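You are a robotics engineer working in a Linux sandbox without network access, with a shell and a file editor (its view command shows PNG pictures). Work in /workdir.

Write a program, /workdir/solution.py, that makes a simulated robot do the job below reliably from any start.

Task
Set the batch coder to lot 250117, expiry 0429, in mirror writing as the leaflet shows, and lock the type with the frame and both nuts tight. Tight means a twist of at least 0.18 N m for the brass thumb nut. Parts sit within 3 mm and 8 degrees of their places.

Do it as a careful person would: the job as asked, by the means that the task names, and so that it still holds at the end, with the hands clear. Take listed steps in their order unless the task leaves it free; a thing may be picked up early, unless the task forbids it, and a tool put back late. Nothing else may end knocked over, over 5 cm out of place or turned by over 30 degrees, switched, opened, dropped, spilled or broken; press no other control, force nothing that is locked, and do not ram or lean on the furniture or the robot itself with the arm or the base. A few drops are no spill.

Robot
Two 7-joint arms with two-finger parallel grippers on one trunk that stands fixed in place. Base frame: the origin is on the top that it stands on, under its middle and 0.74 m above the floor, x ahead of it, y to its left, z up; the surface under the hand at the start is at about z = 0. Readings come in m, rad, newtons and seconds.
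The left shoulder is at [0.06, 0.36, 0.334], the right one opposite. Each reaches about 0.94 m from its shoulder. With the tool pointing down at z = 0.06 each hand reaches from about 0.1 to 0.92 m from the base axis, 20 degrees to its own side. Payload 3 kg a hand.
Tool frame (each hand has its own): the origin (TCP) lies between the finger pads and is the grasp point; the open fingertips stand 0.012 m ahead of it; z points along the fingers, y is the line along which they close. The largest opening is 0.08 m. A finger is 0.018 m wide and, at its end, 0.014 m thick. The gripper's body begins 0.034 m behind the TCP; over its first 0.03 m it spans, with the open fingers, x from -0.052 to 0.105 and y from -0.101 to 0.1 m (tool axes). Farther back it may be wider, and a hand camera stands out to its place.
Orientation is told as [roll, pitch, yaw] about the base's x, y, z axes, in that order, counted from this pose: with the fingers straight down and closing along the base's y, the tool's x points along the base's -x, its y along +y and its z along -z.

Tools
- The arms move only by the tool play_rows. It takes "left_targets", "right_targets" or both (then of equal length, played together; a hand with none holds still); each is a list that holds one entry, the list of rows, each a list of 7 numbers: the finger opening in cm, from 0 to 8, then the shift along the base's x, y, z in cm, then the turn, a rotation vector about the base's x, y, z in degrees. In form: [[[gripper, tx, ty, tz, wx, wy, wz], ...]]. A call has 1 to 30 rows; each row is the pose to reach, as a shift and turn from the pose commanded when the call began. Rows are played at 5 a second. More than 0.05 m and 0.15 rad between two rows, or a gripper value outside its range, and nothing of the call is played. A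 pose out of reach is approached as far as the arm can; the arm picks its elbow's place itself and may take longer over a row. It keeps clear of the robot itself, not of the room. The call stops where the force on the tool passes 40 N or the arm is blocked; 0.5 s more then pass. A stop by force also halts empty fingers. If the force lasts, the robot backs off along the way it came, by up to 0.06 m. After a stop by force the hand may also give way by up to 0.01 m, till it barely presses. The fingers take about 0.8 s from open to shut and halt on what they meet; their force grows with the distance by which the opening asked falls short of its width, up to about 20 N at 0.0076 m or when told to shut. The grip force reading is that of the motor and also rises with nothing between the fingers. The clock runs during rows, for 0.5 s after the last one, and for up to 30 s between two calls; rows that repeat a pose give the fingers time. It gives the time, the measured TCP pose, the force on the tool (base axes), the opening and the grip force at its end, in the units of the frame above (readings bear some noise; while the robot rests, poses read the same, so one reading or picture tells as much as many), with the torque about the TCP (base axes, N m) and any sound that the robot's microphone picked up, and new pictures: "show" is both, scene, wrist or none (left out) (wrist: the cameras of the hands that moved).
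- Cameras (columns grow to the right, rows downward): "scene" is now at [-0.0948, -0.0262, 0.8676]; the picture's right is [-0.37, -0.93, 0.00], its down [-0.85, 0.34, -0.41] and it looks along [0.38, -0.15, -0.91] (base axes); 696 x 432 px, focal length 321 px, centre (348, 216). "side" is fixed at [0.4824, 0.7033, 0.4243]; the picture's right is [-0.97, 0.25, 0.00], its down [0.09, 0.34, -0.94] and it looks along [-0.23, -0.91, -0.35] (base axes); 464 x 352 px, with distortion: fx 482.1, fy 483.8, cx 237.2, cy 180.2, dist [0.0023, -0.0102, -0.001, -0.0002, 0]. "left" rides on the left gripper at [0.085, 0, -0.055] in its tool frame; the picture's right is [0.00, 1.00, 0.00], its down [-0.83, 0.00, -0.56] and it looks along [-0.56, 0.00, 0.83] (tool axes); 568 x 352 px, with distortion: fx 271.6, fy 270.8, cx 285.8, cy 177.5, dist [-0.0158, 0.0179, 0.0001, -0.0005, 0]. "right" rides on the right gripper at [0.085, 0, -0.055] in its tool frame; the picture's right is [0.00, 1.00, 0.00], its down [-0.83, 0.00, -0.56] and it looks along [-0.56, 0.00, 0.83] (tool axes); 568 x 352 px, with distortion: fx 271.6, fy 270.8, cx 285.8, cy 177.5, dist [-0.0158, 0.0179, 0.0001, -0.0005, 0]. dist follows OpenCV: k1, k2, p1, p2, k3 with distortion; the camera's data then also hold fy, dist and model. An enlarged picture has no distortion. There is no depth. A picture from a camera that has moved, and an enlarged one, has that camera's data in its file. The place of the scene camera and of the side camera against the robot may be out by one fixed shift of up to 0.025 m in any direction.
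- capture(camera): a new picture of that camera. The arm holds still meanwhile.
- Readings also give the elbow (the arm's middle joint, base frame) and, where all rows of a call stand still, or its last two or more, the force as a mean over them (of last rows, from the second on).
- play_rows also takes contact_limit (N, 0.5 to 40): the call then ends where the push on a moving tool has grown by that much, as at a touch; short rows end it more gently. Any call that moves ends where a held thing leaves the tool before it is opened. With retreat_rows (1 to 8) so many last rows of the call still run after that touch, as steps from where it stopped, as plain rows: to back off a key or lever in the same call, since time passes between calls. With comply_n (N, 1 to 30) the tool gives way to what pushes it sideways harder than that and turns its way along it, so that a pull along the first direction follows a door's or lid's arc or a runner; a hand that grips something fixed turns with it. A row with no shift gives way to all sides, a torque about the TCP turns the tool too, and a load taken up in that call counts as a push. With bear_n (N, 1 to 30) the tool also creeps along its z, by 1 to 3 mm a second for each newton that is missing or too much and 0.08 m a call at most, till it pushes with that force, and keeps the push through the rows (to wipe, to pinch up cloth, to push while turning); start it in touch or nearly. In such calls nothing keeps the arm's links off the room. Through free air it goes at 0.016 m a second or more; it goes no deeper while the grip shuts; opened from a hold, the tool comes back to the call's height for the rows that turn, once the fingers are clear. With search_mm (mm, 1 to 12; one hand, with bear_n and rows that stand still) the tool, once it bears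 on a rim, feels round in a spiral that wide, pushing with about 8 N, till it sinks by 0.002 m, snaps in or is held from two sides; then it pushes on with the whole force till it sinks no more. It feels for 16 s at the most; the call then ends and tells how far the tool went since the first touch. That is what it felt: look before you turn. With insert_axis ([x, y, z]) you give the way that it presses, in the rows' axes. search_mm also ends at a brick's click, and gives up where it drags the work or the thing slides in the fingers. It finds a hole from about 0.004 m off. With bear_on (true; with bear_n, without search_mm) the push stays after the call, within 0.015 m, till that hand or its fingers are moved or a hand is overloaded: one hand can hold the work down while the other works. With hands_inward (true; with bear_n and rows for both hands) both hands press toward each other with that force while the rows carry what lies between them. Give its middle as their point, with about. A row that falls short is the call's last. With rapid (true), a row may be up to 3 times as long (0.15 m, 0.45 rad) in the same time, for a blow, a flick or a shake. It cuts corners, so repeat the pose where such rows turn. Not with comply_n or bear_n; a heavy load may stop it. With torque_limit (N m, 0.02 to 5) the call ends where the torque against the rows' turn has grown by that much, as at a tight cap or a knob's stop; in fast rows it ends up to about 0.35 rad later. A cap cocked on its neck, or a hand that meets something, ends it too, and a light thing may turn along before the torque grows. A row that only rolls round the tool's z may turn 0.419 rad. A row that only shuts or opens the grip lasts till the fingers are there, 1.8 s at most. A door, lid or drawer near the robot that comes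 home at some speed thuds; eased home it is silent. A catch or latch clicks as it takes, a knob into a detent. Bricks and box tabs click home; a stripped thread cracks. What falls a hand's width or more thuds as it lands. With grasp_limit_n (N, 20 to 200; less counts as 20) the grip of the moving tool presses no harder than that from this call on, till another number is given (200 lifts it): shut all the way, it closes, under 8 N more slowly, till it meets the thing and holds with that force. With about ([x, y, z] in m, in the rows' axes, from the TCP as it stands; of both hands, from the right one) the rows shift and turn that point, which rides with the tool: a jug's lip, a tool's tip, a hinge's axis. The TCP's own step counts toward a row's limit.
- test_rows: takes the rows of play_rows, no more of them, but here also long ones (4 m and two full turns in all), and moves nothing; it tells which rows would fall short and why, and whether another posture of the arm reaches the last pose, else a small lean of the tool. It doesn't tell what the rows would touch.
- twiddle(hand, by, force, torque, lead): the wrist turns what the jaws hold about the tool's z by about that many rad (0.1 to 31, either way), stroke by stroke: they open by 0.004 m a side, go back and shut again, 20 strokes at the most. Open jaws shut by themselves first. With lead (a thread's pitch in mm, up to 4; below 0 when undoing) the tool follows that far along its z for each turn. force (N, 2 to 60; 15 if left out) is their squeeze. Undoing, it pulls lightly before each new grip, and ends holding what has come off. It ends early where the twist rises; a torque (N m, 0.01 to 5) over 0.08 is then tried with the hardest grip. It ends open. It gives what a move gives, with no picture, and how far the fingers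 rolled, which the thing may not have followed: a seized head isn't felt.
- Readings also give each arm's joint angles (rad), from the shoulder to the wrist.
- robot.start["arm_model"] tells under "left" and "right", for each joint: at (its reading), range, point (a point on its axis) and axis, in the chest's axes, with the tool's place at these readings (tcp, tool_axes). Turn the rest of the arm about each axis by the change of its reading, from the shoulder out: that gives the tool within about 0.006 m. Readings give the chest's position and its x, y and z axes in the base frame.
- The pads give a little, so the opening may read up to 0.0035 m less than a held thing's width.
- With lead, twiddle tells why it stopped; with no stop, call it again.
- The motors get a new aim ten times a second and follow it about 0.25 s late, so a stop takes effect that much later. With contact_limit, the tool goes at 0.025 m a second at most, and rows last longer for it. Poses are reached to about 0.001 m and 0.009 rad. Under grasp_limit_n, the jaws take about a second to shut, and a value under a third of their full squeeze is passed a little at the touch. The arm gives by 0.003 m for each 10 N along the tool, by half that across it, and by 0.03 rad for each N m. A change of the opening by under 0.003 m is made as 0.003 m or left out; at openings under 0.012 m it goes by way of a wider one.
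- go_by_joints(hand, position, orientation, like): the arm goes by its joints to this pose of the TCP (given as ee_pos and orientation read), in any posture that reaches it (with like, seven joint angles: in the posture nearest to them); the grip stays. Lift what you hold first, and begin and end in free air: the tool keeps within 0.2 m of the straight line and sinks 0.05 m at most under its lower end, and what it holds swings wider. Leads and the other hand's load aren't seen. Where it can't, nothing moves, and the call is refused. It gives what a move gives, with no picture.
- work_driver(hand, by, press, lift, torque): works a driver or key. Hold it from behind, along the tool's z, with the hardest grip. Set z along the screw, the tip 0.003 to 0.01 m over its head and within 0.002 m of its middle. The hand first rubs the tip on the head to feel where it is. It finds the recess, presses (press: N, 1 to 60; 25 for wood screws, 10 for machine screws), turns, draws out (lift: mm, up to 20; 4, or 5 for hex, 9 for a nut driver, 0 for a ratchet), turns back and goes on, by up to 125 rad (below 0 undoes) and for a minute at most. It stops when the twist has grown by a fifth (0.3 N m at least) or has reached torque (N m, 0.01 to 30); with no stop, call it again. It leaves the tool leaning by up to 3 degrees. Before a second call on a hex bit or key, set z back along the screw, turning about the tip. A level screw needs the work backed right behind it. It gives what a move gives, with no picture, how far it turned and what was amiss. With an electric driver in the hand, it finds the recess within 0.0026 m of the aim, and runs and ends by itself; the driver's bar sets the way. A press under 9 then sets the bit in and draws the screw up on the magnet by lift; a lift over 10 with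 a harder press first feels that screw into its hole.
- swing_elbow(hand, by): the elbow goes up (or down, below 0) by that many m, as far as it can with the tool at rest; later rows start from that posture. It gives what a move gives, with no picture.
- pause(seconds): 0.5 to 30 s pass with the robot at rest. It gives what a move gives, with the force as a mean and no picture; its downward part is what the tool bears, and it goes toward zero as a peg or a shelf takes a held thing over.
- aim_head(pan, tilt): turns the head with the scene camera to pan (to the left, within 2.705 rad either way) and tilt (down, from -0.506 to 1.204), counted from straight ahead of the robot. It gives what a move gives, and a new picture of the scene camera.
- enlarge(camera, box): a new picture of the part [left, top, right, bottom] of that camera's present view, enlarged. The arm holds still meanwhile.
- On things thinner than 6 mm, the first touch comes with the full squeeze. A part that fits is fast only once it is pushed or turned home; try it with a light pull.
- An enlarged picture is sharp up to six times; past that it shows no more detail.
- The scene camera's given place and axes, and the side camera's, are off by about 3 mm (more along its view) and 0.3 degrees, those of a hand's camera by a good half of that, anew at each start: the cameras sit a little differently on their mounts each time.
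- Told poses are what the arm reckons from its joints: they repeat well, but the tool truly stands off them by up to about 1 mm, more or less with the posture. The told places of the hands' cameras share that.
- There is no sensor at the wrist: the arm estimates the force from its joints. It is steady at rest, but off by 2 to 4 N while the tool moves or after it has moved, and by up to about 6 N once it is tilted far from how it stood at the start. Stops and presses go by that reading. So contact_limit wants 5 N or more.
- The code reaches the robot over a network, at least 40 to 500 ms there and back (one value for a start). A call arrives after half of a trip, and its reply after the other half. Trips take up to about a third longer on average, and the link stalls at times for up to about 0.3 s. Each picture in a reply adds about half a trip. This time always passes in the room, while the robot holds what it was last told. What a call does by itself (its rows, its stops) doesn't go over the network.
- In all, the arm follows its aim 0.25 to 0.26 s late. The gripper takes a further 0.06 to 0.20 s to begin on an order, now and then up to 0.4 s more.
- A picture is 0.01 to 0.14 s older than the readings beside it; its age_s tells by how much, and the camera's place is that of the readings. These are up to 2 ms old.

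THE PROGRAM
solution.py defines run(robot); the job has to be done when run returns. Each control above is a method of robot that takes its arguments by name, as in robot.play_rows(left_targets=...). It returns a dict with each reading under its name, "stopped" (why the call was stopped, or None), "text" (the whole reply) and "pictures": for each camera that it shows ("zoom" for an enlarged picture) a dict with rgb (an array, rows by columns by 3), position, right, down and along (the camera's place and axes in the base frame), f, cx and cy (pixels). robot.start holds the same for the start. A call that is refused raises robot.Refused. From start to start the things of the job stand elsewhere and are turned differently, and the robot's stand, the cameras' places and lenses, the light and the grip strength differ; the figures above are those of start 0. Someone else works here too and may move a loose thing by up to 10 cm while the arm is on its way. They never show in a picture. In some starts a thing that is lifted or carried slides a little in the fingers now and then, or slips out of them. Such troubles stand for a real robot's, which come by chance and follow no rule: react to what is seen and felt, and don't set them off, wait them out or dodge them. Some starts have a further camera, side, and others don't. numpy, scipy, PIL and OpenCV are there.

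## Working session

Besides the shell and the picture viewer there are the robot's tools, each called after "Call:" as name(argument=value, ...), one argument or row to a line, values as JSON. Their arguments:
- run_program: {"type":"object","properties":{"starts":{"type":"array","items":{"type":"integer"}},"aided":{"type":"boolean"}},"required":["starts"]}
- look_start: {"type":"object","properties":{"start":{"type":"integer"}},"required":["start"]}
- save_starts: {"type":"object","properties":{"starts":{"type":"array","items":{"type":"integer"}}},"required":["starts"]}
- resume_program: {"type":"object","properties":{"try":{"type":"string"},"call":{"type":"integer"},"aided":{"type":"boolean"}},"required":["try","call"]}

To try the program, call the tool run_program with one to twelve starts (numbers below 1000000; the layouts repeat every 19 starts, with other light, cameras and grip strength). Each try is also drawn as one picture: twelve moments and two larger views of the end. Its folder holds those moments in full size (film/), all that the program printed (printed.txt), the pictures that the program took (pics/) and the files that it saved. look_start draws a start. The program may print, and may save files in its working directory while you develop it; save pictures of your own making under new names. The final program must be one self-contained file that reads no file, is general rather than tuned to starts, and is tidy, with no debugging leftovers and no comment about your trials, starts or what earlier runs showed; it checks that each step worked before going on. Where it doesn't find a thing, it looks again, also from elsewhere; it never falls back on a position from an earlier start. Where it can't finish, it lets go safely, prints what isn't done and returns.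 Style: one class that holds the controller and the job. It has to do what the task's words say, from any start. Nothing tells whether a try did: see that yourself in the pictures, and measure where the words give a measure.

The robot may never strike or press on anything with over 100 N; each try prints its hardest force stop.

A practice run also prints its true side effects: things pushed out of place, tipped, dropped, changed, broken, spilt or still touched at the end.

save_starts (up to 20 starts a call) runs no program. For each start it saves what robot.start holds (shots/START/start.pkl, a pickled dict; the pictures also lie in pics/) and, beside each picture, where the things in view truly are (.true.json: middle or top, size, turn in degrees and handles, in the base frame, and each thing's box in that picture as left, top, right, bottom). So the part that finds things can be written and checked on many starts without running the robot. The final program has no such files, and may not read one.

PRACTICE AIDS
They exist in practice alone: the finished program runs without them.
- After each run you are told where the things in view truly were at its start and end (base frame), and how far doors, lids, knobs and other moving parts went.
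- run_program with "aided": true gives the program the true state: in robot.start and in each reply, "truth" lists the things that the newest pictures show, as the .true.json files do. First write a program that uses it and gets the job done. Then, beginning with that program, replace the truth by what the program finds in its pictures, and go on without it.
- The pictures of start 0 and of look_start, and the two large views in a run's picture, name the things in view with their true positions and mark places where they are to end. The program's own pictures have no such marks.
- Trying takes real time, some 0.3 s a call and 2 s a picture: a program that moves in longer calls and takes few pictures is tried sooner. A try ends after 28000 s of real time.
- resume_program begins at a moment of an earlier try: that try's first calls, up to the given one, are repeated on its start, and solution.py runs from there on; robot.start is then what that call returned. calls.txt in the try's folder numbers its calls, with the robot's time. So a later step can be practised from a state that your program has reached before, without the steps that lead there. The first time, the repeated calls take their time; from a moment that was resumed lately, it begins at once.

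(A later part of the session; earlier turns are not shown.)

```bash
cd /workdir && cat build.py && cat src/a_geometry.py src/b_shapes.py
```

```text
import sys,glob,re
src=''.join(open(f).read() for f in sorted(glob.glob('/workdir/src/*.py')))
a=sys.argv[1:]
if a[:1]==['final']: out=src
else:
    cfg={k:(int(v) if v.isdigit() else v) for k,v in (x.split('=') for x in a)}
    out=src+open('/workdir/dev_tail.py').read().replace('__CFG__',repr(cfg))
    if 'extra' in cfg: out+=open('/workdir/'+cfg['extra']).read()
    if 'run' in cfg: print([l for l in open('/workdir/runs/%s/log.txt'%cfg['run']) if l.startswith('==== step %d '%cfg['step'])])
compile(out,'solution.py','exec'); open('/workdir/solution.py','w').write(out); print(len(src.split('\n')),'lines')
"""Sets the batch coder to lot 250117, expiry 0429, and locks the type with the frame and both nuts.

Lengths are in mm and angles in degrees, except where the robot is spoken to. A pose is a 4 x 4 matrix.
"""
import itertools
from types import SimpleNamespace as Record

import cv2
import numpy as np
from scipy.optimize import least_squares
from scipy.spatial.transform import Rotation

LOT, EXPIRY = "250117", "0429"
TIGHT = 0.18  # N m

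# ---------------------------------------------------------------- poses and boxes

X, Y, Z = np.eye(3)
FINGERS_DOWN = np.diag([-1.0, 1.0, -1.0, 1.0])


def changed(record, **fields):
    return Record(**{**vars(record), **fields})


def at(x=0.0, y=0.0, z=0.0):
    pose = np.eye(4)
    pose[:3, 3] = x, y, z
    return pose


def turn(axis, degrees=1.0):
    pose = np.eye(4)
    pose[:3, :3] = cv2.Rodrigues(np.radians(np.multiply(axis, degrees), dtype=float))[0]
    return pose


def pose_of(metres, axes):
    """The pose with an origin and three axes as the robot tells them."""
    pose = at(*np.multiply(metres, 1000))
    pose[:3, :3] = Rotation.from_matrix(np.transpose(axes)).as_matrix()
    return pose


def inverse(pose):
    return np.linalg.inv(pose)


def place(pose):
    return pose[:3, 3]


def carry(pose, points):
    return np.asarray(points, float) @ pose[:3, :3].T + pose[:3, 3]


def turned_about(point, rotation, pose):
    return at(*point) @ rotation @ at(*-point) @ pose


def turn_between(a, b):
    """The rotation vector, in the base's axes, that takes pose a to pose b."""
    return Rotation.from_matrix(b[:3, :3] @ a[:3, :3].T).as_rotvec(degrees=True)


def six(pose):
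    """A pose as its shift and its rotation vector."""
    return np.r_[place(pose), turn_between(np.eye(4), pose)]


def from_six(numbers):
    return at(*numbers[:3]) @ turn(numbers[3:6])


def heading(vector):
    return np.degrees(np.arctan2(vector[1], vector[0]))


def wrap(degrees):
    return (degrees + 180.0) % 360.0 - 180.0


def lean(pose):
    """The angle between a pose's z and the vertical."""
    return np.degrees(np.arccos(np.clip(pose[2, 2], -1, 1)))


def level(pose, height):
    return at(*place(pose)[:2], height) @ turn(Z, heading(pose[:3, 0]))


def raised(pose, height):
    """A pose lifted to a height, unless it is higher."""
    return at(z=max(0, height - pose[2, 3])) @ pose


def length(vectors):
    return np.linalg.norm(vectors, axis=-1)


def unit(vectors):
    return vectors / (length(vectors)[..., None] + 1e-12)


def hand_pose(point, yaw=0.0, pitch=0.0):
    """Fingers down; the camera looks toward the heading yaw, and pitch raises it."""
    return at(*point) @ turn(Z, yaw) @ turn(Y, pitch) @ FINGERS_DOWN


def box(xs, ys, zs, pose=np.eye(4)):
    """A box is its middle's pose and its half sides."""
    spans = np.array([xs, ys, zs], float)
    return pose @ at(*spans.mean(1)), np.abs(spans[:, 1] - spans[:, 0]) / 2


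def posed(pose, boxes, grow=0.0):
    return [(pose @ middle, half + grow) for middle, half in boxes]


def corners(solid):
    middle, half = solid
    return carry(middle, np.array(list(itertools.product((-1, 1), repeat=3))) * half)


def top_of(solid):
    middle, half = solid
    return middle[2, 3] + np.abs(middle[2, :3]) @ half


def lowest(pose, boxes):
    return min(corners(solid)[:, 2].min() for solid in posed(pose, boxes))


def distance(points, solid):
    middle, half = solid
    return length(np.maximum(np.abs(carry(inverse(middle), points)) - half, 0))


def hidden(eye, points, boxes, reach=1.0):
    """Which lines from the eye to the points (reach times as long) pass through one of the boxes."""
    result = np.zeros(len(points), bool)
    for middle, half in boxes:
        origin = (eye - place(middle)) @ middle[:3, :3]
        way = (points - eye) @ middle[:3, :3] + 1e-9
        near, far = (-half - origin) / way, (half - origin) / way
        enter, leave = np.minimum(near, far).max(1), np.maximum(near, far).min(1)
        result |= (enter < leave) & (enter < reach) & (leave > 0)
    return result


def clearance(first, second):
    """The least gap between two lists of boxes, by their separating axes; below 0 where they overlap."""
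    if not first or not second:
        return np.inf
    (pose_a, half_a), (pose_b, half_b) = (map(np.array, zip(*boxes)) for boxes in (first, second))
    offset = pose_b[None, :, :3, 3] - pose_a[:, None, :3, 3]
    rough = length(offset) - length(half_a)[:, None] - length(half_b)[None]
    i, j = np.nonzero(rough < 30)
    if not len(i):
        return rough.min()
    axes_a, axes_b = pose_a[i, :3, :3].swapaxes(1, 2), pose_b[j, :3, :3].swapaxes(1, 2)
    crossed = unit(np.cross(axes_a[:, :, None], axes_b[:, None]).reshape(-1, 9, 3))
    axes = np.concatenate([axes_a, axes_b, crossed], 1)
    gaps = np.abs(np.einsum("nkc,nc->nk", axes, offset[i, j]))
    for sides, half in ((axes_a, half_a[i]), (axes_b, half_b[j])):
        gaps -= np.einsum("nks,ns->nk", np.abs(np.einsum("nkc,nsc->nks", axes, sides)), half)
    gaps[length(axes) < 0.99] = -np.inf
    return min(gaps.max(1).min(), 30.0)


# ---------------------------------------------------------------- the hand and the parts

TIP = 12.0  # how far the fingertips stand ahead of the tool's origin
FINGERTIP = box((-9, 9), (0, 0), (0, TIP))
PALM = [box((-20, 20), (-102, 102), (-34, -52)), box((-32, 32), (-102, 102), (-52, -100)),
        box((-28, -53), (-32, 32), (-42, -84)), box((-14, 14), (-15, 15), (-15, 15), at(90, 0, -62) @ turn(Y, -34)),
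        box((30, 85), (-8, 8), (-60, -95)), box((-60, 60), (-60, 60), (-100, -260))]


def fingers(opening):
    boxes = []
    for side in (-1, 1):
        def across(inner, outer):
            return side * (opening / 2 + inner), side * (opening / 2 + outer)
        boxes += [box((-9, 9), across(0, 14), (-6, TIP - 3)), box((-6.5, 6.5), across(0, 14), (TIP - 3, TIP)),
                  box((-10, 10), across(9, 20), (-6, -15)), box((-11, 11), across(9, 26), (-15, -34))]
    return boxes


def between_fingers(opening):
    return box((-8, 8), (-opening / 2, opening / 2), (-6, TIP))


WARM, BRASS, COOL, BLUE, LIGHT = np.float32([[1, 0, -1], [0.7, 0.4, -0.95], [-1, 0, 1], [0, 0.3, 0.7], [1 / 3] * 3])


def edge_points(start, end, first_face, second_face, colour, spacing):
    """Rows of [point, direction, the normals of the two faces that meet there, the colour that falls off there]."""
    start, end = np.array(start, float), np.array(end, float)
    count = max(3, int(length(end - start) / spacing))
    margin = min(0.2, 1.2 / length(end - start))
    return [[start + share * (end - start), unit(end - start), first_face, second_face, colour]
            for share in np.linspace(margin, 1 - margin, count)]


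def box_edges(solid, rounding, colour, spacing=1.2):
    middle, half = solid
    half, rows = half - rounding, []
    for along, first, second in ((X, Y, Z), (Y, Z, X), (Z, X, Y)):
        for a, b in itertools.product((-1, 1), repeat=2):
            centre = place(middle) + (a * first + b * second) * half
            rows += edge_points(centre - along * half, centre + along * half, a * first, b * second, colour, spacing)
    return rows


def rim_edges(x, y, wide, deep, colour, hole=False, spacing=2.0):
    """The edges of a rectangular top face at z = 0, or of a hole in it."""
    rows, half = [], np.array([wide, deep, 0]) / 2
    for out, along in ((X, Y), (-X, Y), (Y, X), (-Y, X)):
        centre = np.array([x, y, 0]) + out * half
        rows += edge_points(centre - along * half, centre + along * half, Z, -out if hole else out, colour, spacing)
    return rows


def circle_edges(radius, z, face, colour, hole=False):
    rows = []
    for angle in np.linspace(0, 2 * np.pi, 32 if hole else 64, endpoint=False):
        out = np.array([np.cos(angle), np.sin(angle), 0])
        rows.append([out * radius + z * Z, np.cross(Z, out), face, -out if hole else out, colour])
    return rows


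def shape(boxes, outline=(), rims=(), rounding=0.0, covers=()):
    """Outline edges count where they bound the part in a picture; rims count wherever their top face shows.

    covers are boxes that go with the part and may hide its edges.
    """
    edges = np.array([*outline, *rims], float)
    return Record(boxes=boxes, edges=edges, is_rim=np.arange(len(edges)) >= len(outline), rounding=rounding,
                  covers=covers)


def posed_edges(pose, rows):
    return [[carry(pose, point), *(np.array(ways) @ pose[:3, :3].T), colour] for point, *ways, colour in rows]


# A type: origin under its foot, y toward the top of its figure.
TYPE_WIDE, FOOT_LONG, FOOT_HIGH, BODY_LONG, TYPE_HIGH = 13.0, 22.0, 8.8, 17.2, 25.0
TYPE_BOXES = [box((-TYPE_WIDE / 2, TYPE_WIDE / 2), (-FOOT_LONG / 2, FOOT_LONG / 2), (0, FOOT_HIGH)),
              box((-TYPE_WIDE / 2, TYPE_WIDE / 2), (-BODY_LONG / 2, BODY_LONG / 2), (FOOT_HIGH - 2, TYPE_HIGH))]
TYPE = shape(TYPE_BOXES, outline=[row for solid in TYPE_BOXES for row in box_edges(solid, 0.8, WARM)], rounding=0.8)

# The holder: origin in the middle of its top, y toward the lot row. Mirror writing runs from +x to -x.
HOLDER_HIGH, POCKET_DEEP, POCKET_PITCH, ROW_Y, STUD_X, STUD_HIGH = 24.0, 8.0, 17.0, 16.0, 69.0, 17.5
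POCKETS = [Record(figure=figure, pose=at(((len(text) - 1) / 2 - k) * POCKET_PITCH, y, -POCKET_DEEP))
           for text, y in ((LOT, ROW_Y), (EXPIRY, -ROW_Y)) for k, figure in enumerate(text)]
STUDS = [box((x - 3, x + 3), (-3, 3), (0, STUD_HIGH)) for x in (-STUD_X, STUD_X)]
BLOCK = box((-90, 90), (-42, 42), (-HOLDER_HIGH, 0))
HOLDER_RIMS = rim_edges(0, 0, 180, 84, COOL) + [row for pocket in POCKETS for row in rim_edges(
    *place(pocket.pose)[:2], 13.8, 22.8, BLUE, hole=True, spacing=1.5)]

# The frame: origin in the middle of its top, y toward the long window.
FRAME_LONG, FRAME_WIDE, FRAME_THICK = 166.0, 58.0, 5.0
FRAME_HOLES = [(0, ROW_Y, 100, 18.2), (0, -ROW_Y, 66, 18.2), (STUD_X, 0, 6.9, 6.9), (-STUD_X, 0, 6.9, 6.9)]
FRAME = shape([box((-FRAME_LONG / 2, FRAME_LONG / 2), (-FRAME_WIDE / 2, FRAME_WIDE / 2), (-FRAME_THICK, 0))],
              rims=rim_edges(0, 0, FRAME_LONG, FRAME_WIDE, LIGHT) + [
                  row for hole in FRAME_HOLES for row in rim_edges(*hole, LIGHT, hole=True)])

# A nut: origin in the middle of its top. Its collar has to point down.
NUT_RADIUS, NUT_HIGH, KNURL_HIGH = 13.0, 11.0, 8.5
NUT = shape([box((-12.6, 12.6), (-5.2, 5.2), (-KNURL_HIGH, 0), turn(Z, yaw)) for yaw in (0, 45, 90, 135)]
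            + [box((-7, 7), (-7, 7), (-NUT_HIGH, 0))],
            outline=circle_edges(NUT_RADIUS, 0, Z, BRASS) + circle_edges(NUT_RADIUS, -KNURL_HIGH, -Z, BRASS),
            rims=circle_edges(3.3, 0, Z, LIGHT, hole=True) + circle_edges(3.3, -NUT_HIGH, -Z, LIGHT, hole=True))

# The board, known by the rims of its two trays: origin over its middle at their top, x away from the robot.
BOARD_HIGH, RIM_HIGH = 8.0, 4.5
BOARD = box((-150, 150), (-330, 330), (-RIM_HIGH - BOARD_HIGH, -RIM_HIGH))
RAILS = [box((50, 120), (y - 3, y + 3), (-RIM_HIGH, 3.5)) for y in (-50, 50)]
TRAYS = shape([box(xs, np.add(ys, y), (-RIM_HIGH, 0)) for y in (-216, 216) for xs, ys in (
    ((-102, -97), (-79, 79)), ((27, 32), (-79, 79)), ((-102, 32), (-79, -74)), ((-102, 32), (74, 79)))],
    rims=[row for y in (-216, 216) for row in rim_edges(-35, y, 133.5, 158, WARM, spacing=4.0)
          + rim_edges(-35, y, 125, 150, WARM, hole=True, spacing=4.0)])

# The leaflet leans back behind the board: origin on the table under its lower edge, x away from the robot.
LEAFLET_BEHIND, LEAFLET_FACE = 176.0, at(0, 0, 7) @ turn(Y, -54)
LEAFLET = shape([box((-1, 325), (-222, 222), (-8, 0), LEAFLET_FACE)],
                rims=posed_edges(LEAFLET_FACE, rim_edges(160, 0, 320, 420, LIGHT, spacing=4.0)))


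def holder_with(fitted):
    """The shape of the holder with some parts, each at its pose, on it."""
    boxes = STUDS + [solid for part, pose in fitted for solid in posed(pose, part.boxes)]
    return shape([BLOCK, *boxes], rims=HOLDER_RIMS, covers=posed(np.eye(4), boxes, 1))


def oval(x, y, wide, high):
    return [(x + wide * np.cos(angle), y + high * np.sin(angle)) for angle in np.linspace(0, 2 * np.pi, 25)]


# The middle lines of the figures on the types, seen from above.
STROKES = {
    "0": [oval(0, 0, 3.7, 6)],
    "1": [[(2.6, 3), (-0.6, 6), (-0.6, -6)]],
    "2": [[(3.4, 3.5), (2.3, 5.3), (0, 6), (-2.4, 5.2), (-3.5, 2.8), (-2.8, 0.9), (3.5, -6), (-3.7, -6)]],
    "3": [[(3.1, 4), (2, 5.4), (0, 5.9), (-2.3, 5.1), (-3.2, 3), (-2.3, 0.9), (0, 0), (-2.6, -0.9), (-3.6, -3),
           (-2.6, -5.2), (0, -6.1), (2.3, -5.5), (3.5, -4.2)]],
    "4": [[(-1.8, -6), (-1.9, 6), (3.9, -2.4), (-3.8, -2.3)]],
    "5": [[(-3.2, 6), (2.6, 6), (2.8, 0.4), (0, 1.7), (-2.6, 0.7), (-3.7, -2), (-2.6, -4.9), (0, -6), (2.2, -5.4),
           (3.5, -4)]],
    "7": [[(3.6, 6), (-3.7, 6), (1.1, -6)]],
    "8": [oval(0, 3, 3.1, 2.9), oval(0, -3, 3.7, 3)],
    "9": [oval(0, 2.3, 3.65, 3.6), [(-3.7, 2.3), (-3.7, -2), (-2.7, -4.9), (0, -6.1), (2, -5.7), (3.3, -4.7)]],
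}
```

```bash
cd /workdir && cat src/c_fit.py src/d_find.py; cat /tmp/t22.py
```

```text
# ---------------------------------------------------------------- pictures and fitting

def lens_of(picture):
    """The pose, focal lengths and centre of the camera that took a picture."""
    return Record(pose=pose_of(picture["position"], [picture[key] for key in ("right", "down", "along")]),
                  focal=np.array([picture["f"], picture.get("fy", picture["f"])]),
                  centre=np.array([picture["cx"], picture["cy"]]) - 0.5, size=np.array(picture["rgb"].shape[1::-1]))


def project(view, points):
    local = carry(inverse(view.pose), points)
    return local[..., :2] / np.maximum(local[..., 2:], 1.0) * view.focal + view.centre


def sight(view, pixels):
    """The directions in which a view's pixels look."""
    plane = (np.asarray(pixels, float) - view.centre) / view.focal
    return np.concatenate([plane, np.ones_like(plane[..., :1])], -1) @ view.pose[:3, :3].T


def on_level(view, pixels, height):
    ways = sight(view, pixels)
    return place(view.pose) + ways * (height - view.pose[2, 3]) / np.minimum(ways[..., 2:], -1e-3)


def in_picture(view, pixels, margin=2):
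    return ((pixels > margin) & (pixels < view.size - 1 - margin)).all(-1)


def sample(image, pixels):
    pixels = pixels.astype(np.float32)
    return cv2.remap(image, pixels[..., 0], pixels[..., 1], cv2.INTER_LINEAR, borderMode=cv2.BORDER_REPLICATE)


def visible_edges(view, part, pose, blockers=(), alike=()):
    """The edge points that a view should show, the way across each, and the colour that falls off that way."""
    eye = carry(inverse(pose), place(view.pose))
    point, along, first, second, colour = part.edges.swapaxes(0, 1)
    to_eye = eye - point
    faces = (to_eye * first).sum(1) > 0, (to_eye * second).sum(1) > 0
    across = unit(np.cross(along, to_eye))
    outward = np.where(part.is_rim[:, None], second, first + second)
    across *= np.sign((across * outward).sum(1))[:, None]
    point = point + across * part.rounding
    shown = np.where(part.is_rim, faces[0], faces[0] != faces[1]) & ~hidden(eye, point, part.covers)
    if part.rounding:
        shown &= ~hidden(eye, point + across * (0.45 * part.rounding + 0.3), part.boxes, reach=9)
    point, across = carry(pose, point), across @ pose[:3, :3].T
    shown &= in_picture(view, project(view, point), 4)
    shown[shown] = ~hidden(place(view.pose), point[shown], [*view.blockers, *blockers])
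    shown[shown] = ~hidden(place(view.pose), point[shown], alike, reach=2)
    return point[shown], across[shown], colour[shown]


def find_edges(view, point, across, colour, reach):
    """How far off each edge point the picture's edge lies, how clear it is, and the size of a pixel there."""
    pixel = carry(inverse(view.pose), point)[:, 2] / view.focal[0]
    step = np.maximum(reach / 10, 0.35 * pixel)
    offsets = np.arange(-12, 13) * step[:, None]
    profile = sample(view.smooth, project(view, point[:, None] + offsets[..., None] * across[:, None]))
    profile = np.einsum("nkc,nc->nk", profile, colour)
    fall = profile[:, :-4] + profile[:, 1:-3] - profile[:, 3:-1] - profile[:, 4:]
    best = (fall * (1 - 0.5 * np.linspace(-1, 1, 21) ** 2))[:, 1:-1].argmax(1) + 1
    before, peak, after = (fall[np.arange(len(best)), best + k] for k in (-1, 0, 1))
    between = np.clip(0.5 * (after - before) / np.maximum(2 * peak - before - after, 1e-3), -1, 1)
    return (best - 10 + between) * step, np.clip((peak - 3) / 14, 0, 1), pixel


def fit(views, part, guess, spread, reaches=(2.5, 1.5, 0.8, 0.5, 0.4), blockers=(), alike=()):
    """Move a part till its edges lie on those in the views.

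    spread tells how far the guess may be off along and about the part's own axes. Edges are left out
    where they lie behind a blocker, or before or behind a box that is alike in colour.
    Gives the pose and the share of its edges that were found.
    """
    pose, spread, share = guess, np.array(spread, float), 0.0
    for reach in reaches:
        found = []
        for view in views:
            point, across, colour = visible_edges(view, part, pose, blockers, alike)
            if len(point):
                lever = np.radians(np.cross(point - place(pose), across))
                rates = np.hstack([across @ pose[:3, :3], lever @ pose[:3, :3]])
                found.append((rates, *find_edges(view, point, across, colour, reach)))
        if sum(len(item[0]) for item in found) < 12:
            return guess, 0.0
        rates, offsets, clarity, pixel = (np.concatenate(column) for column in zip(*found))
        gone = six(inverse(guess) @ pose)
        change, scale = np.zeros(6), np.maximum(0.7 * pixel, reach / 5)
        for widen in (4, 2, 1, 1, 1):
            weights = clarity / (1 + ((offsets - rates @ change) / (scale * widen)) ** 2) ** 2 / (1.5 * scale) ** 2
            change = np.linalg.solve(rates.T @ (rates * weights[:, None]) + np.diag(spread ** -2),
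                                     rates.T @ (weights * offsets) - gone / spread ** 2)
        pose = pose @ from_six(change)
        share = np.mean((clarity > 0.2) & (np.abs(offsets - rates @ change) < np.maximum(1.2 * pixel, 0.2)))
    return pose, share


def best_of(fits):
    return max(fits, key=lambda item: item[1])


# ---------------------------------------------------------------- finding the large parts

def lattice(half_x, half_y, cell):
    """Points of the plane z = 0, as rows along y and columns along x."""
    x, y = np.meshgrid(*(np.arange(-int(half / cell), int(half / cell) + 1) * cell for half in (half_x, half_y)))
    return np.dstack([x, y, 0 * x])


def search(views, part, plane, yaws, reach, cell=2.5):
    """The poses in a plane, within reach of its origin, where a part's rims best match the views' edges."""
    rims = part.edges[part.is_rim]
    span = int(length(rims[:, 0]).max() / cell) + 2
    points, grain = lattice(reach[0] + span * cell, reach[1] + span * cell, cell), 0
    for view in views:
        pixels = project(view, carry(plane, points))
        flat = cv2.GaussianBlur(sample(view.smooth, pixels), (0, 0), 0.6)
        slopes = ((cv2.Sobel(flat, -1, 1, 0) + 1j * cv2.Sobel(flat, -1, 0, 1)) ** 2).sum(-1)
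        grain = grain + slopes / (np.abs(slopes) + 90 ** 2) * in_picture(view, pixels, 4)
    found = []
    for yaw in yaws:
        spots, ways = np.rint(carry(turn(Z, yaw), rims[:, 0]) / cell).astype(int), carry(turn(Z, yaw), rims[:, 3])
        pattern = np.zeros((2 * span + 1, 2 * span + 1), complex)
        np.add.at(pattern, (spots[:, 1] + span, spots[:, 0] + span), (ways[:, 0] + 1j * ways[:, 1]) ** 2)
        score = sum(cv2.matchTemplate(np.float32(piece(grain)), np.float32(piece(pattern)), cv2.TM_CCORR)
                    for piece in (np.real, np.imag))
        _, best, _, (column, row) = cv2.minMaxLoc(score)
        found.append((best, plane @ at(*points[row + span, column + span]) @ turn(Z, yaw)))
    return [pose for _, pose in sorted(found, key=lambda item: -item[0])]


def locate(views, part, plane, yaws, reach, spread, flips=(0,), blockers=()):
    """Search for a part and fit the best matches. Gives the pose and the share of its edges that were found."""
    guesses = [pose @ turn(Z, flip) for pose in search(views, part, plane, yaws, reach)[:3] for flip in flips]
    return best_of(fit(views, part, guess, spread, (6, 4, 3, 2, 1.5), blockers) for guess in guesses)


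def locate_leaflet(views, board):
    """The leaflet stands behind the board: try it at places along it."""
    fits = [fit(views, LEAFLET, board @ at(LEAFLET_BEHIND, y, -BOARD_HIGH - RIM_HIGH), [4, 6, 0.2, 0.1, 0.3, 1],
                (8, 5, 3, 2)) for y in range(-130, 131, 10)]
    return best_of((pose, share * sum(len(visible_edges(view, LEAFLET, pose)[0]) for view in views))
                   for pose, share in fits)[0]


def frame_planes(holder):
    """Where to search for the frame: on its rails; if it has fallen, at other heights, or against holder or types."""
    for height in (21, 13, 40, 54, 30):
        yield at(350, 0, height), range(0, 180, 3), (220, 350)
    for (y, z), slope, side in itertools.product(((42, 0), (25, 17)), (25, 45, 62), (0, 180)):
        yield holder @ turn(Z, side) @ at(0, y, z) @ turn(X, -slope) @ at(z=FRAME_THICK), range(-30, 31, 3), (110, 40)


def refit_held(view, part, guess, alike):
    """Fit a thing that is held along its y. It may have slid or swung between the pads."""
    def fit_from(start, swing):
        return fit([view], part, start, [2, 0.7, 2, 0.3, swing, 0.1 if part is NUT else 0.5],
                   (3, 2, 1.2, 0.7, 0.5, 0.4), alike=alike if part is not FRAME else ())

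    def fit_with(angles, swing):
        fits = [fit_from(guess, swing)]
        if fits[0][1] < 0.75:
            fits += [fit_from(guess @ at(x, 0, z) @ turn(Y, angle), swing)
                     for x, z, angle in itertools.product((0, -4, 4), (0, -4, -8), angles)]
        return max(fits, key=lambda item: item[1] - length(place(item[0]) - place(guess)) / 40)

    free = fit_with((0, -12, 12), 4)
    if part is FRAME:
        return free
    level_fit = fit_with((0,), 0.02)  # a small thing's swing is hard to tell, so it must fit clearly better
    return free if free[1] > level_fit[1] + 0.2 else level_fit


# ---------------------------------------------------------------- finding and reading types and nuts

GLYPH_CELL, PATCH_CELL = 0.25, 0.6
SURE = 1.2  # a thing that scores less may be something else, or lie otherwise
# How a thing may lie: the part, its tilt, the turn after which it looks the same, and how unlikely that is.
STANCES = [(TYPE, np.eye(4), 180, 0), (TYPE, turn(Y, 90), 360, 0), (TYPE, turn(X, 98), 360, 0),
           (TYPE, turn(X, 180), 180, 0.1), (NUT, np.eye(4), 1, 0), (NUT, turn(X, 180), 1, 0),
           (NUT, turn(Y, 90), 360, 0.1)]


def draw_figure(strokes):
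    points = lattice(5.25, 7.5, GLYPH_CELL)
    image = np.zeros(points.shape[:2], np.float32)
    for stroke in strokes:
        spots = np.rint((np.array(stroke) - points[0, 0, :2]) / GLYPH_CELL * 16).astype(np.int32)
        cv2.polylines(image, [spots], False, 1.0, 8, cv2.LINE_8, 4)
    return cv2.GaussianBlur(image, (0, 0), 2)


FIGURES = {figure: draw_figure(strokes) for figure, strokes in STROKES.items()}


def read_figure(view, pose, slack=0.75):
    """The figure on a type, how well it matches, and the type's pose with y toward the figure's top."""
    face = carry(pose, lattice(5.25 + slack, 7.5 + slack, GLYPH_CELL) + (TYPE_HIGH + 0.6) * Z)
    ink = cv2.GaussianBlur(-sample(view.smooth[..., 0], project(view, face)), (0, 0), 1)
    match, figure, flip = max((cv2.matchTemplate(image, pattern, cv2.TM_CCOEFF_NORMED).max(), figure, flip)
                              for figure, pattern in FIGURES.items()
                              for flip, image in ((0, ink), (180, ink[::-1, ::-1].copy())))
    return figure, match, pose @ turn(Z, flip)


def faces(view, pose):
    """Whether a type's figure shows in a view."""
    top = carry(pose, TYPE_HIGH * Z)
    return unit(place(view.pose) - top) @ pose[:3, 2] > 0.35 and in_picture(view, project(view, top), 8)


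def chroma(view):
    return (view.smooth @ WARM) / (view.smooth.sum(-1) + 30)


def warmth(view):
    """From 0 to 1, how far each pixel has the colour of wood or brass, or the glare of brass."""
    red, green, blue = view.smooth.transpose(2, 0, 1)
    glare = (np.minimum(red, green) > max(225, 1.35 * np.median(green))) & (red > blue + 12)
    return np.clip((chroma(view) - view.tint - 0.07) / 0.08 + 3 * glare, 0, 1).astype(np.float32)


def middle(part, pose):
    return carry(pose, 0.5 * TYPE_HIGH * Z if part is TYPE else -0.5 * NUT_HIGH * Z if part is NUT else 0 * Z)


def resting(part, pose, point, height):
    """The pose shifted so that the part stands over the point, on a surface of that height."""
    shift = np.subtract(point[:2], middle(part, pose)[:2])
    return at(*shift, height - lowest(pose, part.boxes)) @ pose


def stance_of(pose):
    axis = np.abs(pose[2, :3]).argmax()
    return ("on its wide side", "on its narrow side", "upright" if pose[2, 2] > 0 else "on its head")[axis]


def warm_spots(view, known):
    """The places of warm patches in a wide view that none of the known boxes accounts for."""
    mask = cv2.morphologyEx(np.uint8(warmth(view) > 0.5), cv2.MORPH_CLOSE, np.ones((3, 3)))
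    points = on_level(view, np.stack([columns, rows], -1), 0.0)
    mask[rows, columns] = ~hidden(place(view.pose), points, [*view.blockers, *known])
    _, _, stats, centres = cv2.connectedComponentsWithStats(cv2.morphologyEx(mask, cv2.MORPH_OPEN, np.ones((3, 3))))
    points = on_level(view, centres[1:], BOARD_HIGH + 10)
    areas = stats[1:, cv2.CC_STAT_AREA] * (carry(inverse(view.pose), points)[:, 2] / view.focal[0]) ** 2
    return list(points[(areas > 90) & (areas < 5000)])


def patch_of(view, point, known):
    """A small picture round a point: 1 where it is warm, -1 where it is not, 0 where that tells nothing."""
    points = point + lattice(42, 42, PATCH_CELL) @ view.pose[:3, :3].T
    pixels = project(view, points)
    warm = cv2.morphologyEx(sample(warmth(view), pixels), cv2.MORPH_CLOSE, cv2.getStructuringElement(2, (7, 7)))
    image, eye = (2 * warm - 1) * in_picture(view, pixels, 0), place(view.pose)
    image[hidden(eye, points.reshape(-1, 3), view.blockers).reshape(image.shape)] = 0
    image[hidden(eye, points.reshape(-1, 3), known, reach=2).reshape(image.shape) & (image > 0)] = 0
    return Record(view=view, point=point, image=np.float32(image), origin=pixels[0, 0], step=pixels[1, 1] - pixels[0, 0])


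def silhouette(patch, part, pose):
    image = np.zeros_like(patch.image)
    for solid in posed(pose, part.boxes):
        spots = (project(patch.view, corners(solid)) - patch.origin) / patch.step
        cv2.fillConvexPoly(image, cv2.convexHull(np.rint(spots * 16).astype(np.int32)), 1.0, cv2.LINE_8, 4)
    return cv2.erode(image, np.ones((2, 2)))


def overlap(patch, part, pose):
    """From 0 to 1, how well a part's silhouette covers the warm patch that it lies on."""
    inside = silhouette(patch, part, pose) > 0
    near = cv2.dilate(np.uint8(inside), np.ones((15, 15))) > 0
    both = np.maximum(patch.image[inside], 0).sum()
    return both / (np.abs(patch.image[inside]).sum() + np.maximum(patch.image[near & ~inside], 0).sum() + 20)


def footings(view, part, pose, supports):
    """Where along its line of sight a thing may rest: its pose there, and the height of what it stands on."""
    centre = middle(part, pose)
    above = centre[2] - lowest(pose, part.boxes)
    for solid in supports:
        height = top_of(solid)
        point = on_level(view, project(view, centre), height + above)
        if distance(point - above * Z, solid) < 2 and all(distance(point, other) for other in supports):
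            yield resting(part, pose, point, height), height
            if height < BOARD_HIGH + 1:
                return


def matching_poses(patch, part, tilt, period):
    """The pose with this tilt whose silhouette best matches a patch, and the best one that is turned otherwise."""
    shift, matches = 26, []
    for yaw in range(0, period, 10):
        pose = turn(Z, yaw) @ tilt
        pose = at(*patch.point - middle(part, pose)) @ pose
        pattern = silhouette(patch, part, pose)[shift:-shift, shift:-shift]
        _, best, _, spot = cv2.minMaxLoc(cv2.matchTemplate(patch.image, pattern, cv2.TM_CCORR))
        matches.append((best, yaw, at(*patch.view.pose[:3, :2] @ np.subtract(spot, shift) * PATCH_CELL) @ pose))
    matches.sort(key=lambda match: -match[0])
    others = [match for match in matches if abs(wrap((match[1] - matches[0][1]) * 360 / period)) > 50]
    return [pose for _, _, pose in matches[:1] + others[:1]]


def recognise(view, point, scene):
    """Which type or nut a view shows near a point, and how it lies; None if there is none.

    The scene holds the supports that it may stand on (the highest first), the rests that it may have fallen into,
    the types that are set, and all else that is warm.
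    """
    patch, eye = patch_of(view, point, scene.warm), place(view.pose)
    guesses = [(part, pose, doubt) for part, tilt, period, doubt in STANCES
               for pose in matching_poses(patch, part, tilt, period)]
    slanted = [(part, turned_about(middle(part, pose), turn(turn(Z, way)[:3, 0], 28), pose), doubt + 0.12)
               for part, pose, doubt in guesses for way in range(0, 360, 60)]
    found = [examine(patch, part, pose, lowest(pose, part.boxes), scene, 0) for part, pose in scene.rests
             if length(np.cross(middle(part, pose) - eye, unit(point - eye))) < 20]
    for options in (guesses, slanted):
        found += [examine(patch, part, *footing, scene, doubt) for part, pose, doubt in options
                  for footing in footings(view, part, pose, scene.supports)]
        best = max(found, key=lambda thing: thing.score, default=None)
        if not best or not 0.7 < best.score < SURE:
            break
    return best if best and best.score > 0.95 else None


def examine(patch, part, guess, ground, scene, doubt):
    """Fit one guess at a loose thing, read its figure, and score it."""
    upward = np.abs(guess[2, :3]) > 0.7
    spread = np.r_[np.where(upward, 1.0, 4), np.where(upward, 10, 2) * [1, 1, 0.01 if part is NUT else 1]]
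    pose, share = fit([patch.view], part, guess, spread, (3, 2, 1.2, 0.8, 0.5), scene.warm)
    doubt += max(0, -1 - clearance(posed(pose, part.boxes), scene.types)) / 10
    score, figure = 0.5 * share + overlap(patch, part, pose) - doubt, None
    if part is TYPE and faces(patch.view, pose):
        figure, match, pose = read_figure(patch.view, pose)
        score, figure = score + 0.6 * (match - 0.6), figure if match > 0.7 else None
    return Record(part=part, stance=stance_of(guess), pose=pose, ground=ground, figure=figure, score=score, looks=0)


def has_gone(view, thing, blockers):
    """Whether a view shows the place of a type or nut, and shows it empty."""
    centre = middle(thing.part, thing.pose)
    points = centre + lattice(6, 6, 3).reshape(-1, 3)
    pixels = project(view, points)
    if not in_picture(view, pixels, 10).all() or hidden(place(view.pose), points, [*view.blockers, *blockers]).any():
        return False
    return sample(warmth(view), pixels[None]).mean() < 0.15
import sys; sys.path.insert(0,'/workdir'); sys.path.insert(0,'/tmp')
from t11 import *
import re
for run in sys.argv[1:]:
  d=run_dir(run); L=open(d+'/log.txt').read()
  for step in (14,15):
    try: job=load(run,step); job2=load(run,step+1)
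    except Exception as e: continue
    seg=L.split('==== step %d '%(step+1))[0]
    n=int(re.findall(r'fit (\d+) HOLDER',seg)[-1]); v=load_view(run,n)
    part=holder_with(job2.fitted); sp=[5,5,1,.5,.5,3]
    out=[]
    for p,R in ((part,(9,6,4,3,2,1.5)),(part,(4,3,2,1.5)),):
        pose,s=fit([v],p,job.holder,sp,R); out.append('%s %.2f'%(place(pose)[:2].round(1),s))
    p2=shape(part.boxes,rims=HOLDER_RIMS+posed_edges(at(z=6),rim_edges(0,0,FRAME_LONG,FRAME_WIDE,LIGHT)),covers=[b for b in part.covers if b[1][0]<50])
    for R in ((9,6,4,3,2,1.5),(4,3,2,1.5)):
        pose,s=fit([v],p2,job.holder,sp,R); out.append('F %s %.2f'%(place(pose)[:2].round(1),s))
    print(run,n,'was',place(job.holder)[:2].round(1),' | '.join(out))
```

```bash
cd /workdir && cat src/e_plan.py
```

```text
# ---------------------------------------------------------------- the arms

SIDES = {"left": 1, "right": -1}
CAMERA_PLACE = 85.0, 0.0, -55.0  # on the hand
TABLE = box((-900, 900), (-900, 900), (-50, 0))
TRUNK = [box((-80, 50), (-45, 45), (0, 900))] + [box((-100, 110), (y - 50, y + 50), (0, 400)) for y in (-360, 360)]
HAND_SPOTS = [(0, 0, 0), (6, 0, -53), (102, 0, -79), (0, 72, -66), (0, -72, -66)]
HAND_BERTHS = [118, 160, 120, 136, 136]  # the robot keeps those spots of a hand so far from the columns of its arms
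LOW_WAY, HIGH_WAY = 92.0, 145.0  # the least heights for going across by rows and by the joints


def bounds(left, right):
    """What an arm keeps clear of: the trunk, and walls that may stand so far to either side."""
    return TRUNK + [box((-900, 900), (y, 2 * y), (0, 1200)) for y in (left, -right)]


def told_pose(readings, hand):
    axes = Rotation.from_euler("xyz", readings[f"{hand}_orientation"]).as_matrix().T
    return pose_of(readings[f"{hand}_ee_pos"], axes) @ FINGERS_DOWN


def arm_of(start, hand):
    model, chest = start["arm_model"][hand], pose_of(start["chest position"], start["chest axes"])
    camera = lens_of(start["pictures"][hand])
    camera.mount, camera.error, camera.tint = inverse(told_pose(start, hand)) @ camera.pose, np.eye(4), 0.0
    camera.mount[:3, 3] = CAMERA_PLACE
    bias = place(camera.pose @ inverse(camera.mount)) - place(told_pose(start, hand))
    free = max(495, abs(told_pose(start, hand)[1, 3]) + 135)
    return Record(hand=hand, side=SIDES[hand], rest=np.array(model["at"]), span=np.add(model["range"], [0.09, -0.09]),
                  points=carry(chest, np.multiply(model["point"], 1000)), axes=unit(model["axis"] @ chest[:3, :3].T),
                  tool=chest @ pose_of(model["tcp"], model["tool_axes"]), camera=camera, bias=bias,
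                  bounds=bounds(free, free), barred=[])


def links(arm, joints):
    """The hand's pose at these joint angles, and a point on and the direction of each joint's axis."""
    pose, points, axes = np.eye(4), [], []
    for point, axis, angle in zip(arm.points, arm.axes, np.degrees(joints - arm.rest)):
        points.append(carry(pose, point))
        axes.append(pose[:3, :3] @ axis)
        pose = pose @ turned_about(point, turn(axis, angle), np.eye(4))
    return pose @ arm.tool, np.array(points), np.array(axes)


def reach(arm, joints, pose, free=np.ones(7)):
    """The joint angles that give a pose with the least change of those that are free; None if none are found."""
    for _ in range(16):
        now, points, axes = links(arm, joints)
        miss = np.r_[(place(pose) - place(now)) / 1000, np.radians(turn_between(now, pose))]
        if length(miss) < 0.001:
            return joints
        rates = np.vstack([np.cross(axes, place(now) - points).T / 1000, axes.T]) * free
        change = rates.T @ np.linalg.solve(rates @ rates.T + 1e-5 * np.eye(6), miss)
        joints = joints + change / max(1, 2 * np.abs(change).max())
    return None


def leeway(arm, joints):
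    """How far a posture keeps the joints off their ends (in 1/300 rad) and the links within bounds; sound above 0."""
    if joints is None:
        return -np.inf
    _, (_, _, upper, elbow, wrist, _, flange), axes = links(arm, joints)
    spots = [upper, flange, (elbow + wrist) / 2, elbow + 55 * axes[3], elbow - 55 * axes[3],
             wrist + 72 * arm.side * axes[5], wrist - 20 * arm.side * axes[5]]
    return min(*300 * (joints - arm.span[:, 0]), *300 * (arm.span[:, 1] - joints),
               *(distance(spots, solid).min() - 58 for solid in arm.bounds))


def posture(arm, pose):
    """Sound joint angles for a pose and the air above it, with the elbow as upright as may be; else None."""
    if any(length((place(pose) - place(other)) * [1, 1, 0.05]) < near and length(turn_between(pose, other)) < 4 * near
           for near, other in enumerate(arm.barred, 3)):  # the more have failed, the wider they are shunned
        return None
    swing, turned = np.radians(-arm.side * azimuth(arm, pose)), np.radians(twist(arm, pose))
    for swivel in (0, 0.4, -0.4, 0.8, -0.8):
        joints = reach(arm, np.array([swing - swivel, 0, swivel, 2.2, 0, 1.1, turned]), pose, free=np.arange(7) != 2)
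        if leeway(arm, joints) > 0 and all(leeway(arm, reach(arm, joints, raised(pose, height))) > 0
                                           for height in (LOW_WAY, HIGH_WAY)):
            return joints
    return None


def can_reach(arm, *poses):
    return all(posture(arm, pose) is not None for pose in poses)


def stays_sound(arm, joints, poses, swivel):
    """Whether rows through the poses keep the arm as sound as it is, and leave it sound and swivelled by less."""
    least = min(0, leeway(arm, joints) - 4)
    for pose in poses:
        joints = reach(arm, joints, pose)
        if leeway(arm, joints) < least:
            return False
    return leeway(arm, joints) > 0 and abs(joints[2]) < swivel


def azimuth(arm, pose):
    return heading(carry(pose, -200 * Z) - arm.points[0])


def yaw_of(pose):
    return heading(pose[:3, 1]) - 90


def twist(arm, pose):
    """About how far the last joint is turned when the hand has this pose."""
    return (arm.side * (yaw_of(pose) - azimuth(arm, pose)) + 225) % 360 - 225


def effort(arm, pose):
    """A cost for turning the wrist nearly to its end, for working close to the shoulder, and for reaching over."""
    turned, wrist = twist(arm, pose), carry(pose, -200 * Z)
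    return (max(0, turned - 100, -188 - turned) / 4 + max(0, 380 - length((wrist - arm.points[0])[:2])) / 30
            + (max(0, -arm.side * wrist[1]) / 165) ** 2)


# ---------------------------------------------------------------- ways and grasps

PAD = 6.0  # how far the middle of the pads stands ahead of the tool's origin
PAD_SPOTS = [(x, 0, z) for x in range(-6, 7, 3) for z in range(-3, 12, 2)]


def steps(start, end, swing=0.0, stride=45.0):
    """Poses from one to another, a row apart, that turn by swing about the vertical on the way."""
    shift, tilt = place(end) - place(start), turn_between(turn(Z, swing) @ start, end)
    count = int(max(length(shift) / stride, (abs(swing) + length(tilt)) / 8)) + 1
    return [at(*share * shift) @ turned_about(
        place(start), turn(Z, swing * (share - 1)) @ turn(tilt, share) @ turn(Z, swing), start)
        for share in np.arange(1, count + 1) / count]


def least_room(poses, solids, obstacles):
    return min(clearance(posed(pose, solids), obstacles) for pose in poses)


def way_by_rows(arm, joints, start, end, solids, obstacles, swivel):
    """Up, across and down again, with room for the solids that ride with the hand; None if that cannot be."""
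    swing = wrap(azimuth(arm, end) - azimuth(arm, start)) + arm.side * (twist(arm, end) - twist(arm, start))
    for height in (LOW_WAY, HIGH_WAY):
        first, last = raised(start, height), raised(end, height)
        across = steps(first, last, swing)
        way = steps(start, first) + across + steps(last, end)
        needed = min(10, least_room([first, last], solids, obstacles) - 1)
        if least_room(across, solids, obstacles) > max(needed, 0) and stays_sound(arm, joints, way, swivel):
            return way
    return None


def way_by_joints(arm, joints, start, end, solids, obstacles):
    """The poses over start and end between which to go by the joints, and the posture to arrive in."""
    goal, ways = posture(arm, end), []
    for height in (HIGH_WAY, 200, 270, 350) if goal is not None else ():
        first, last = raised(start, height), raised(end, height)
        before, after = reach(arm, joints, first), reach(arm, goal, last)
        if leeway(arm, before) > min(0, leeway(arm, joints)) - 10 and leeway(arm, after) > 0:
            swept = [links(arm, between)[0] for between in np.linspace(before, after, 26)[1:-1]]
            ways.append((least_room(swept, solids, obstacles), first, last, after))
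            if ways[-1][0] > 20:
                break
    enough = 0.6 * max([0] + [way[0] for way in ways])
    return next((way[1:] for way in ways if way[0] > enough), None)


def as_rows(start, poses, openings):
    rows, last = [], np.zeros(3)
    for pose, opening in zip(poses, np.broadcast_to(openings, len(poses)).tolist()):
        way = turn_between(start, pose)
        last = way if length(way - last) < 180 else way - 360 * unit(way)
        rows.append([opening / 10, *((place(pose) - place(start)) / 10).tolist(), *last.tolist()])
    return rows


def can_stand(arm, pose, opening, obstacles, margin=5, ground=0):
    """Whether a hand has room at a pose and reaches it; only its fingers may come near the ground."""
    standing = [solid for solid in obstacles if top_of(solid) > ground + 1]
    palm, columns = posed(pose, PALM), arm.points[0, :2] * [[[1, 1]], [[1, -1]]]
    return ((length(carry(pose, HAND_SPOTS)[:, :2] - columns) - HAND_BERTHS).min() > margin
            and clearance(posed(pose, fingers(opening)), standing) > margin and clearance(palm, obstacles) > margin + 3
            and clearance(palm, arm.bounds) > 2 and can_reach(arm, pose))


def swung(pose, point, old, new):
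    """A pose turned about a point by the least angle that takes one direction to another."""
    return turned_about(point, turn(unit(np.cross(old, new)), np.degrees(np.arccos(min(old @ new, 1)))), pose)


def settled(pose):
    """A pose with its most upright axis set truly upright."""
    up = pose[:3, np.abs(pose[2, :3]).argmax()]
    return swung(pose, place(pose), up * np.sign(up[2]), Z)


def upright_pitch(held):
    """The pitch of the hand at which a thing that it holds so stands upright."""
    return np.degrees(np.arctan2(held[0, 2], -held[2, 2]))


def tilting_pitch(thing, held):
    """The pitch that takes a held thing as far toward upright as may be, with the camera clear of the board."""
    least = -33 if thing.stance == "on its head" else max(-33, upright_pitch(held))
    hands = ((pitch, hand_pose((0, 0, 0), 0, pitch)) for pitch in np.arange(least, 60))
    return next(pitch for pitch, hand in hands if lowest(hand, PALM) > lowest(hand @ held, thing.part.boxes) + 5.5)


def holds(thing):
    """The ways to hold a type or nut: the axis to close along, the point between the pads, the width there, a cost."""
    if thing.part is NUT:
        return [(Y, -Z if thing.stance == "upright" else -KNURL_HIGH / 2 * Z, 2 * NUT_RADIUS, 0)]
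    if thing.stance in ("upright", "on its head"):
        height, long = (23, BODY_LONG) if thing.stance == "upright" else (4, FOOT_LONG)
        return [(axis, height * Z + aside * np.cross(axis, Z), width, abs(aside))
                for axis, width in ((X, TYPE_WIDE), (Y, long)) for aside in (0, -4, 4, -7, 7)]
    axis, neck, foot = (Y, BODY_LONG, FOOT_LONG) if thing.stance == "on its wide side" else (X, TYPE_WIDE, TYPE_WIDE)
    options = [(axis, 19.5 * Z, neck, 0)] + [(axis, height * Z, foot, 3.5 - height / 8) for height in (13, 10, 6, 1)]
    return options + [(Z, 0.5 * TYPE_HIGH * Z + aside * axis, TYPE_HIGH, 0.5 + abs(aside) / 3) for aside in (0, -6, 6)]


def use_of(thing, axis, point, pitch, held):
    """Whether a hand that holds a thing so can fit it, can tilt it toward upright, or can only move it."""
    if thing.stance == "upright":
        return "fit" if pitch == 0 and axis is Y and point[0] == 0 and abs(upright_pitch(held)) < 15 else "move"
    if thing.stance == "on its head":
        return "tilt" if pitch >= (46 if thing.part is NUT else 40) else "move"
    return "tilt" if pitch >= 40 and abs(upright_pitch(held)) < 65 and (thing.part is NUT or point[2] > 15) else "move"


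def square_grasps(thing, outline, limit):
    """The grasps that close squarely on a thing, with the fingertips as deep as they should be, or less so."""
    pose = settled(thing.pose) if np.abs(thing.pose[2, :3]).max() > 0.998 else thing.pose
    pitches = 0, -20, 20, -24, -28, -32, 30, 40, 46, 54, 58
    top = max(thing.ground + np.ptp(outline[:, 2]), outline[:, 2].max() - 1)
    if thing.part is NUT and "side" in thing.stance:
        top -= NUT_RADIUS  # above its middle the fingers would slide off
    for (axis, spot, width, cost), flip, pitch in itertools.product(holds(thing), (0, 180), pitches):
        if cost + min(abs(pitch), abs(pitch - 46)) / 15 > limit:
            continue
        point, across = carry(thing.pose, spot), pose[:3, :3] @ axis
        cost += 8 * across[2] ** 2
        tool = hand_pose(point, heading(across) - 90 + flip, pitch) @ at(z=-PAD)
        tips = lowest(tool, fingers(0)[:2])
        deepest = max(tips, thing.ground + 1.3 + abs(pitch) / 40)
        for height, risk in ((deepest, 0), (top - 9, 1.5), (top - 5, 2), (top - 3.7, 6)):
            if not risk or height > deepest + 0.6:
                hand = at(z=height - tips) @ tool
                held = inverse(hand) @ swung(pose, point, across, unit(across * [1, 1, 0]))
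                use = use_of(thing, axis, spot, pitch, held) if risk < 6 else "move"
                touch = np.any([distance(PAD_SPOTS, solid) == 0 for solid in posed(held, thing.part.boxes)], 0).sum()
                yield Record(use=use, pose=hand, pitch=pitch, point=point, held=held, width=width, cost=cost + risk
                             + max(0, 18 / (touch + 1) - 1) + abs(pitch - 46 * (use == "tilt")) / 15)


def frame_holds():
    """The ways to hold the frame: the place, yaw and pitch of the hand on it, the width there, the gap, a cost."""
    for yaw, x in itertools.product((0, 180), (0, -15, 15, -28, 28)):
        for gap, risk in ((6, 0), (2.5, 2)):
            yield (x, 0), yaw, 0, FRAME_WIDE, gap, risk + abs(x) / 10
    for (_, y, long, _), yaw, end in itertools.product(FRAME_HOLES[:2], (90, -90), (-1, 1)):  # a window and an end
        yield (end * (FRAME_LONG + long) / 4, y), yaw, 42, (FRAME_LONG - long) / 2, 4, 0


def frame_grasps(thing):
    """The grasps that are square to the frame, however it leans."""
    pose = settled(thing.pose) if lean(thing.pose) < 3 else thing.pose
    pose = at(z=max(0, thing.ground - lowest(pose, FRAME.boxes))) @ pose
    for (spot, yaw, pitch, width, gap, cost), depth in itertools.product(frame_holds(), (5.5, 4.5, 3.7, 2.9)):
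        hand = hand_pose((*spot, 0), yaw, pitch)
        hand = at(z=-depth - lowest(hand, [FINGERTIP])) @ hand
        if lowest(pose @ hand, fingers(width + 2 * gap)) > thing.ground + 1.1:
            yield Record(use="move" if pitch else "fit", pose=pose @ hand, pitch=pitch, way_out=pose[:3, 2],
                         held=inverse(hand), width=width, span=width, opening=width + 2 * gap, margin=gap / 2,
                         cost=cost + 20 / depth - 3.6)


def small_grasps(thing, limit):
    """All grasps, with the fingers opened wider or less so. Fingers that close askew on a type turn it straight."""
    outline = np.vstack([corners(solid) for solid in posed(thing.pose, thing.part.boxes)])
    spins = range(0, 180, 15) if thing.part is NUT and "side" not in thing.stance else (0,)
    spun = (changed(thing, pose=thing.pose @ turn(Z, spin)) for spin in spins)
    for grasp in itertools.chain.from_iterable(square_grasps(each, outline, limit) for each in spun):
        for skew in (0, -11, 11, -22, 22) if thing.part is TYPE else (0,):
            askew = turned_about(grasp.point, turn(Z, skew), grasp.pose)
            span = 2 * np.abs((outline - grasp.point) @ askew[:3, 1]).max()
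            for gap, margin, risk in ((6, 3, 0), (2.5, 1, 2), (2.5, -1, 12)):
                yield changed(grasp, pose=askew, way_out=Z, span=span, opening=span + 2 * gap, margin=margin,
                              cost=grasp.cost + risk + abs(skew) / 8)


def ranked_grasps(thing, goals, obstacles, arms, limit=np.inf):
    """The grasps that have room and are in reach, the best first, and those of the first arm before their equals.

    goals are the poses in which the thing may be fitted; limit is the most that a grasp may cost.
    """
    options, grasps = [], frame_grasps(thing) if thing.part is FRAME else small_grasps(thing, limit)
    for grasp, (rank, arm) in itertools.product((grasp for grasp in grasps if grasp.cost < limit), enumerate(arms)):
        cost, use = grasp.cost + effort(arm, grasp.pose) + rank * (0.6 + 2 * thing.looks), grasp.use
        if use == "fit" and goals:
            extra, goal = min(((effort(arm, goal @ inverse(grasp.held)), goal) for goal in goals), key=lambda o: o[0])
            options.append(changed(grasp, arm=arm, cost=cost + extra, goal=goal))
        use = "move" if use == "fit" else use
        detour = 0 if use == "tilt" else 5.5 if thing.part is TYPE else 15
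        options.append(changed(grasp, arm=arm, cost=cost + detour, use=use))
    for grasp in sorted((grasp for grasp in options if grasp.cost < limit), key=lambda grasp: grasp.cost):
        onward = [grasp.goal @ inverse(grasp.held)] if grasp.use == "fit" else []
        if (can_stand(grasp.arm, grasp.pose, grasp.opening, obstacles, grasp.margin, thing.ground)
                and can_reach(grasp.arm, *onward)):
            yield grasp


def first_of(options, trouble):
    for option in options:
        return option
    raise RuntimeError(trouble)
```

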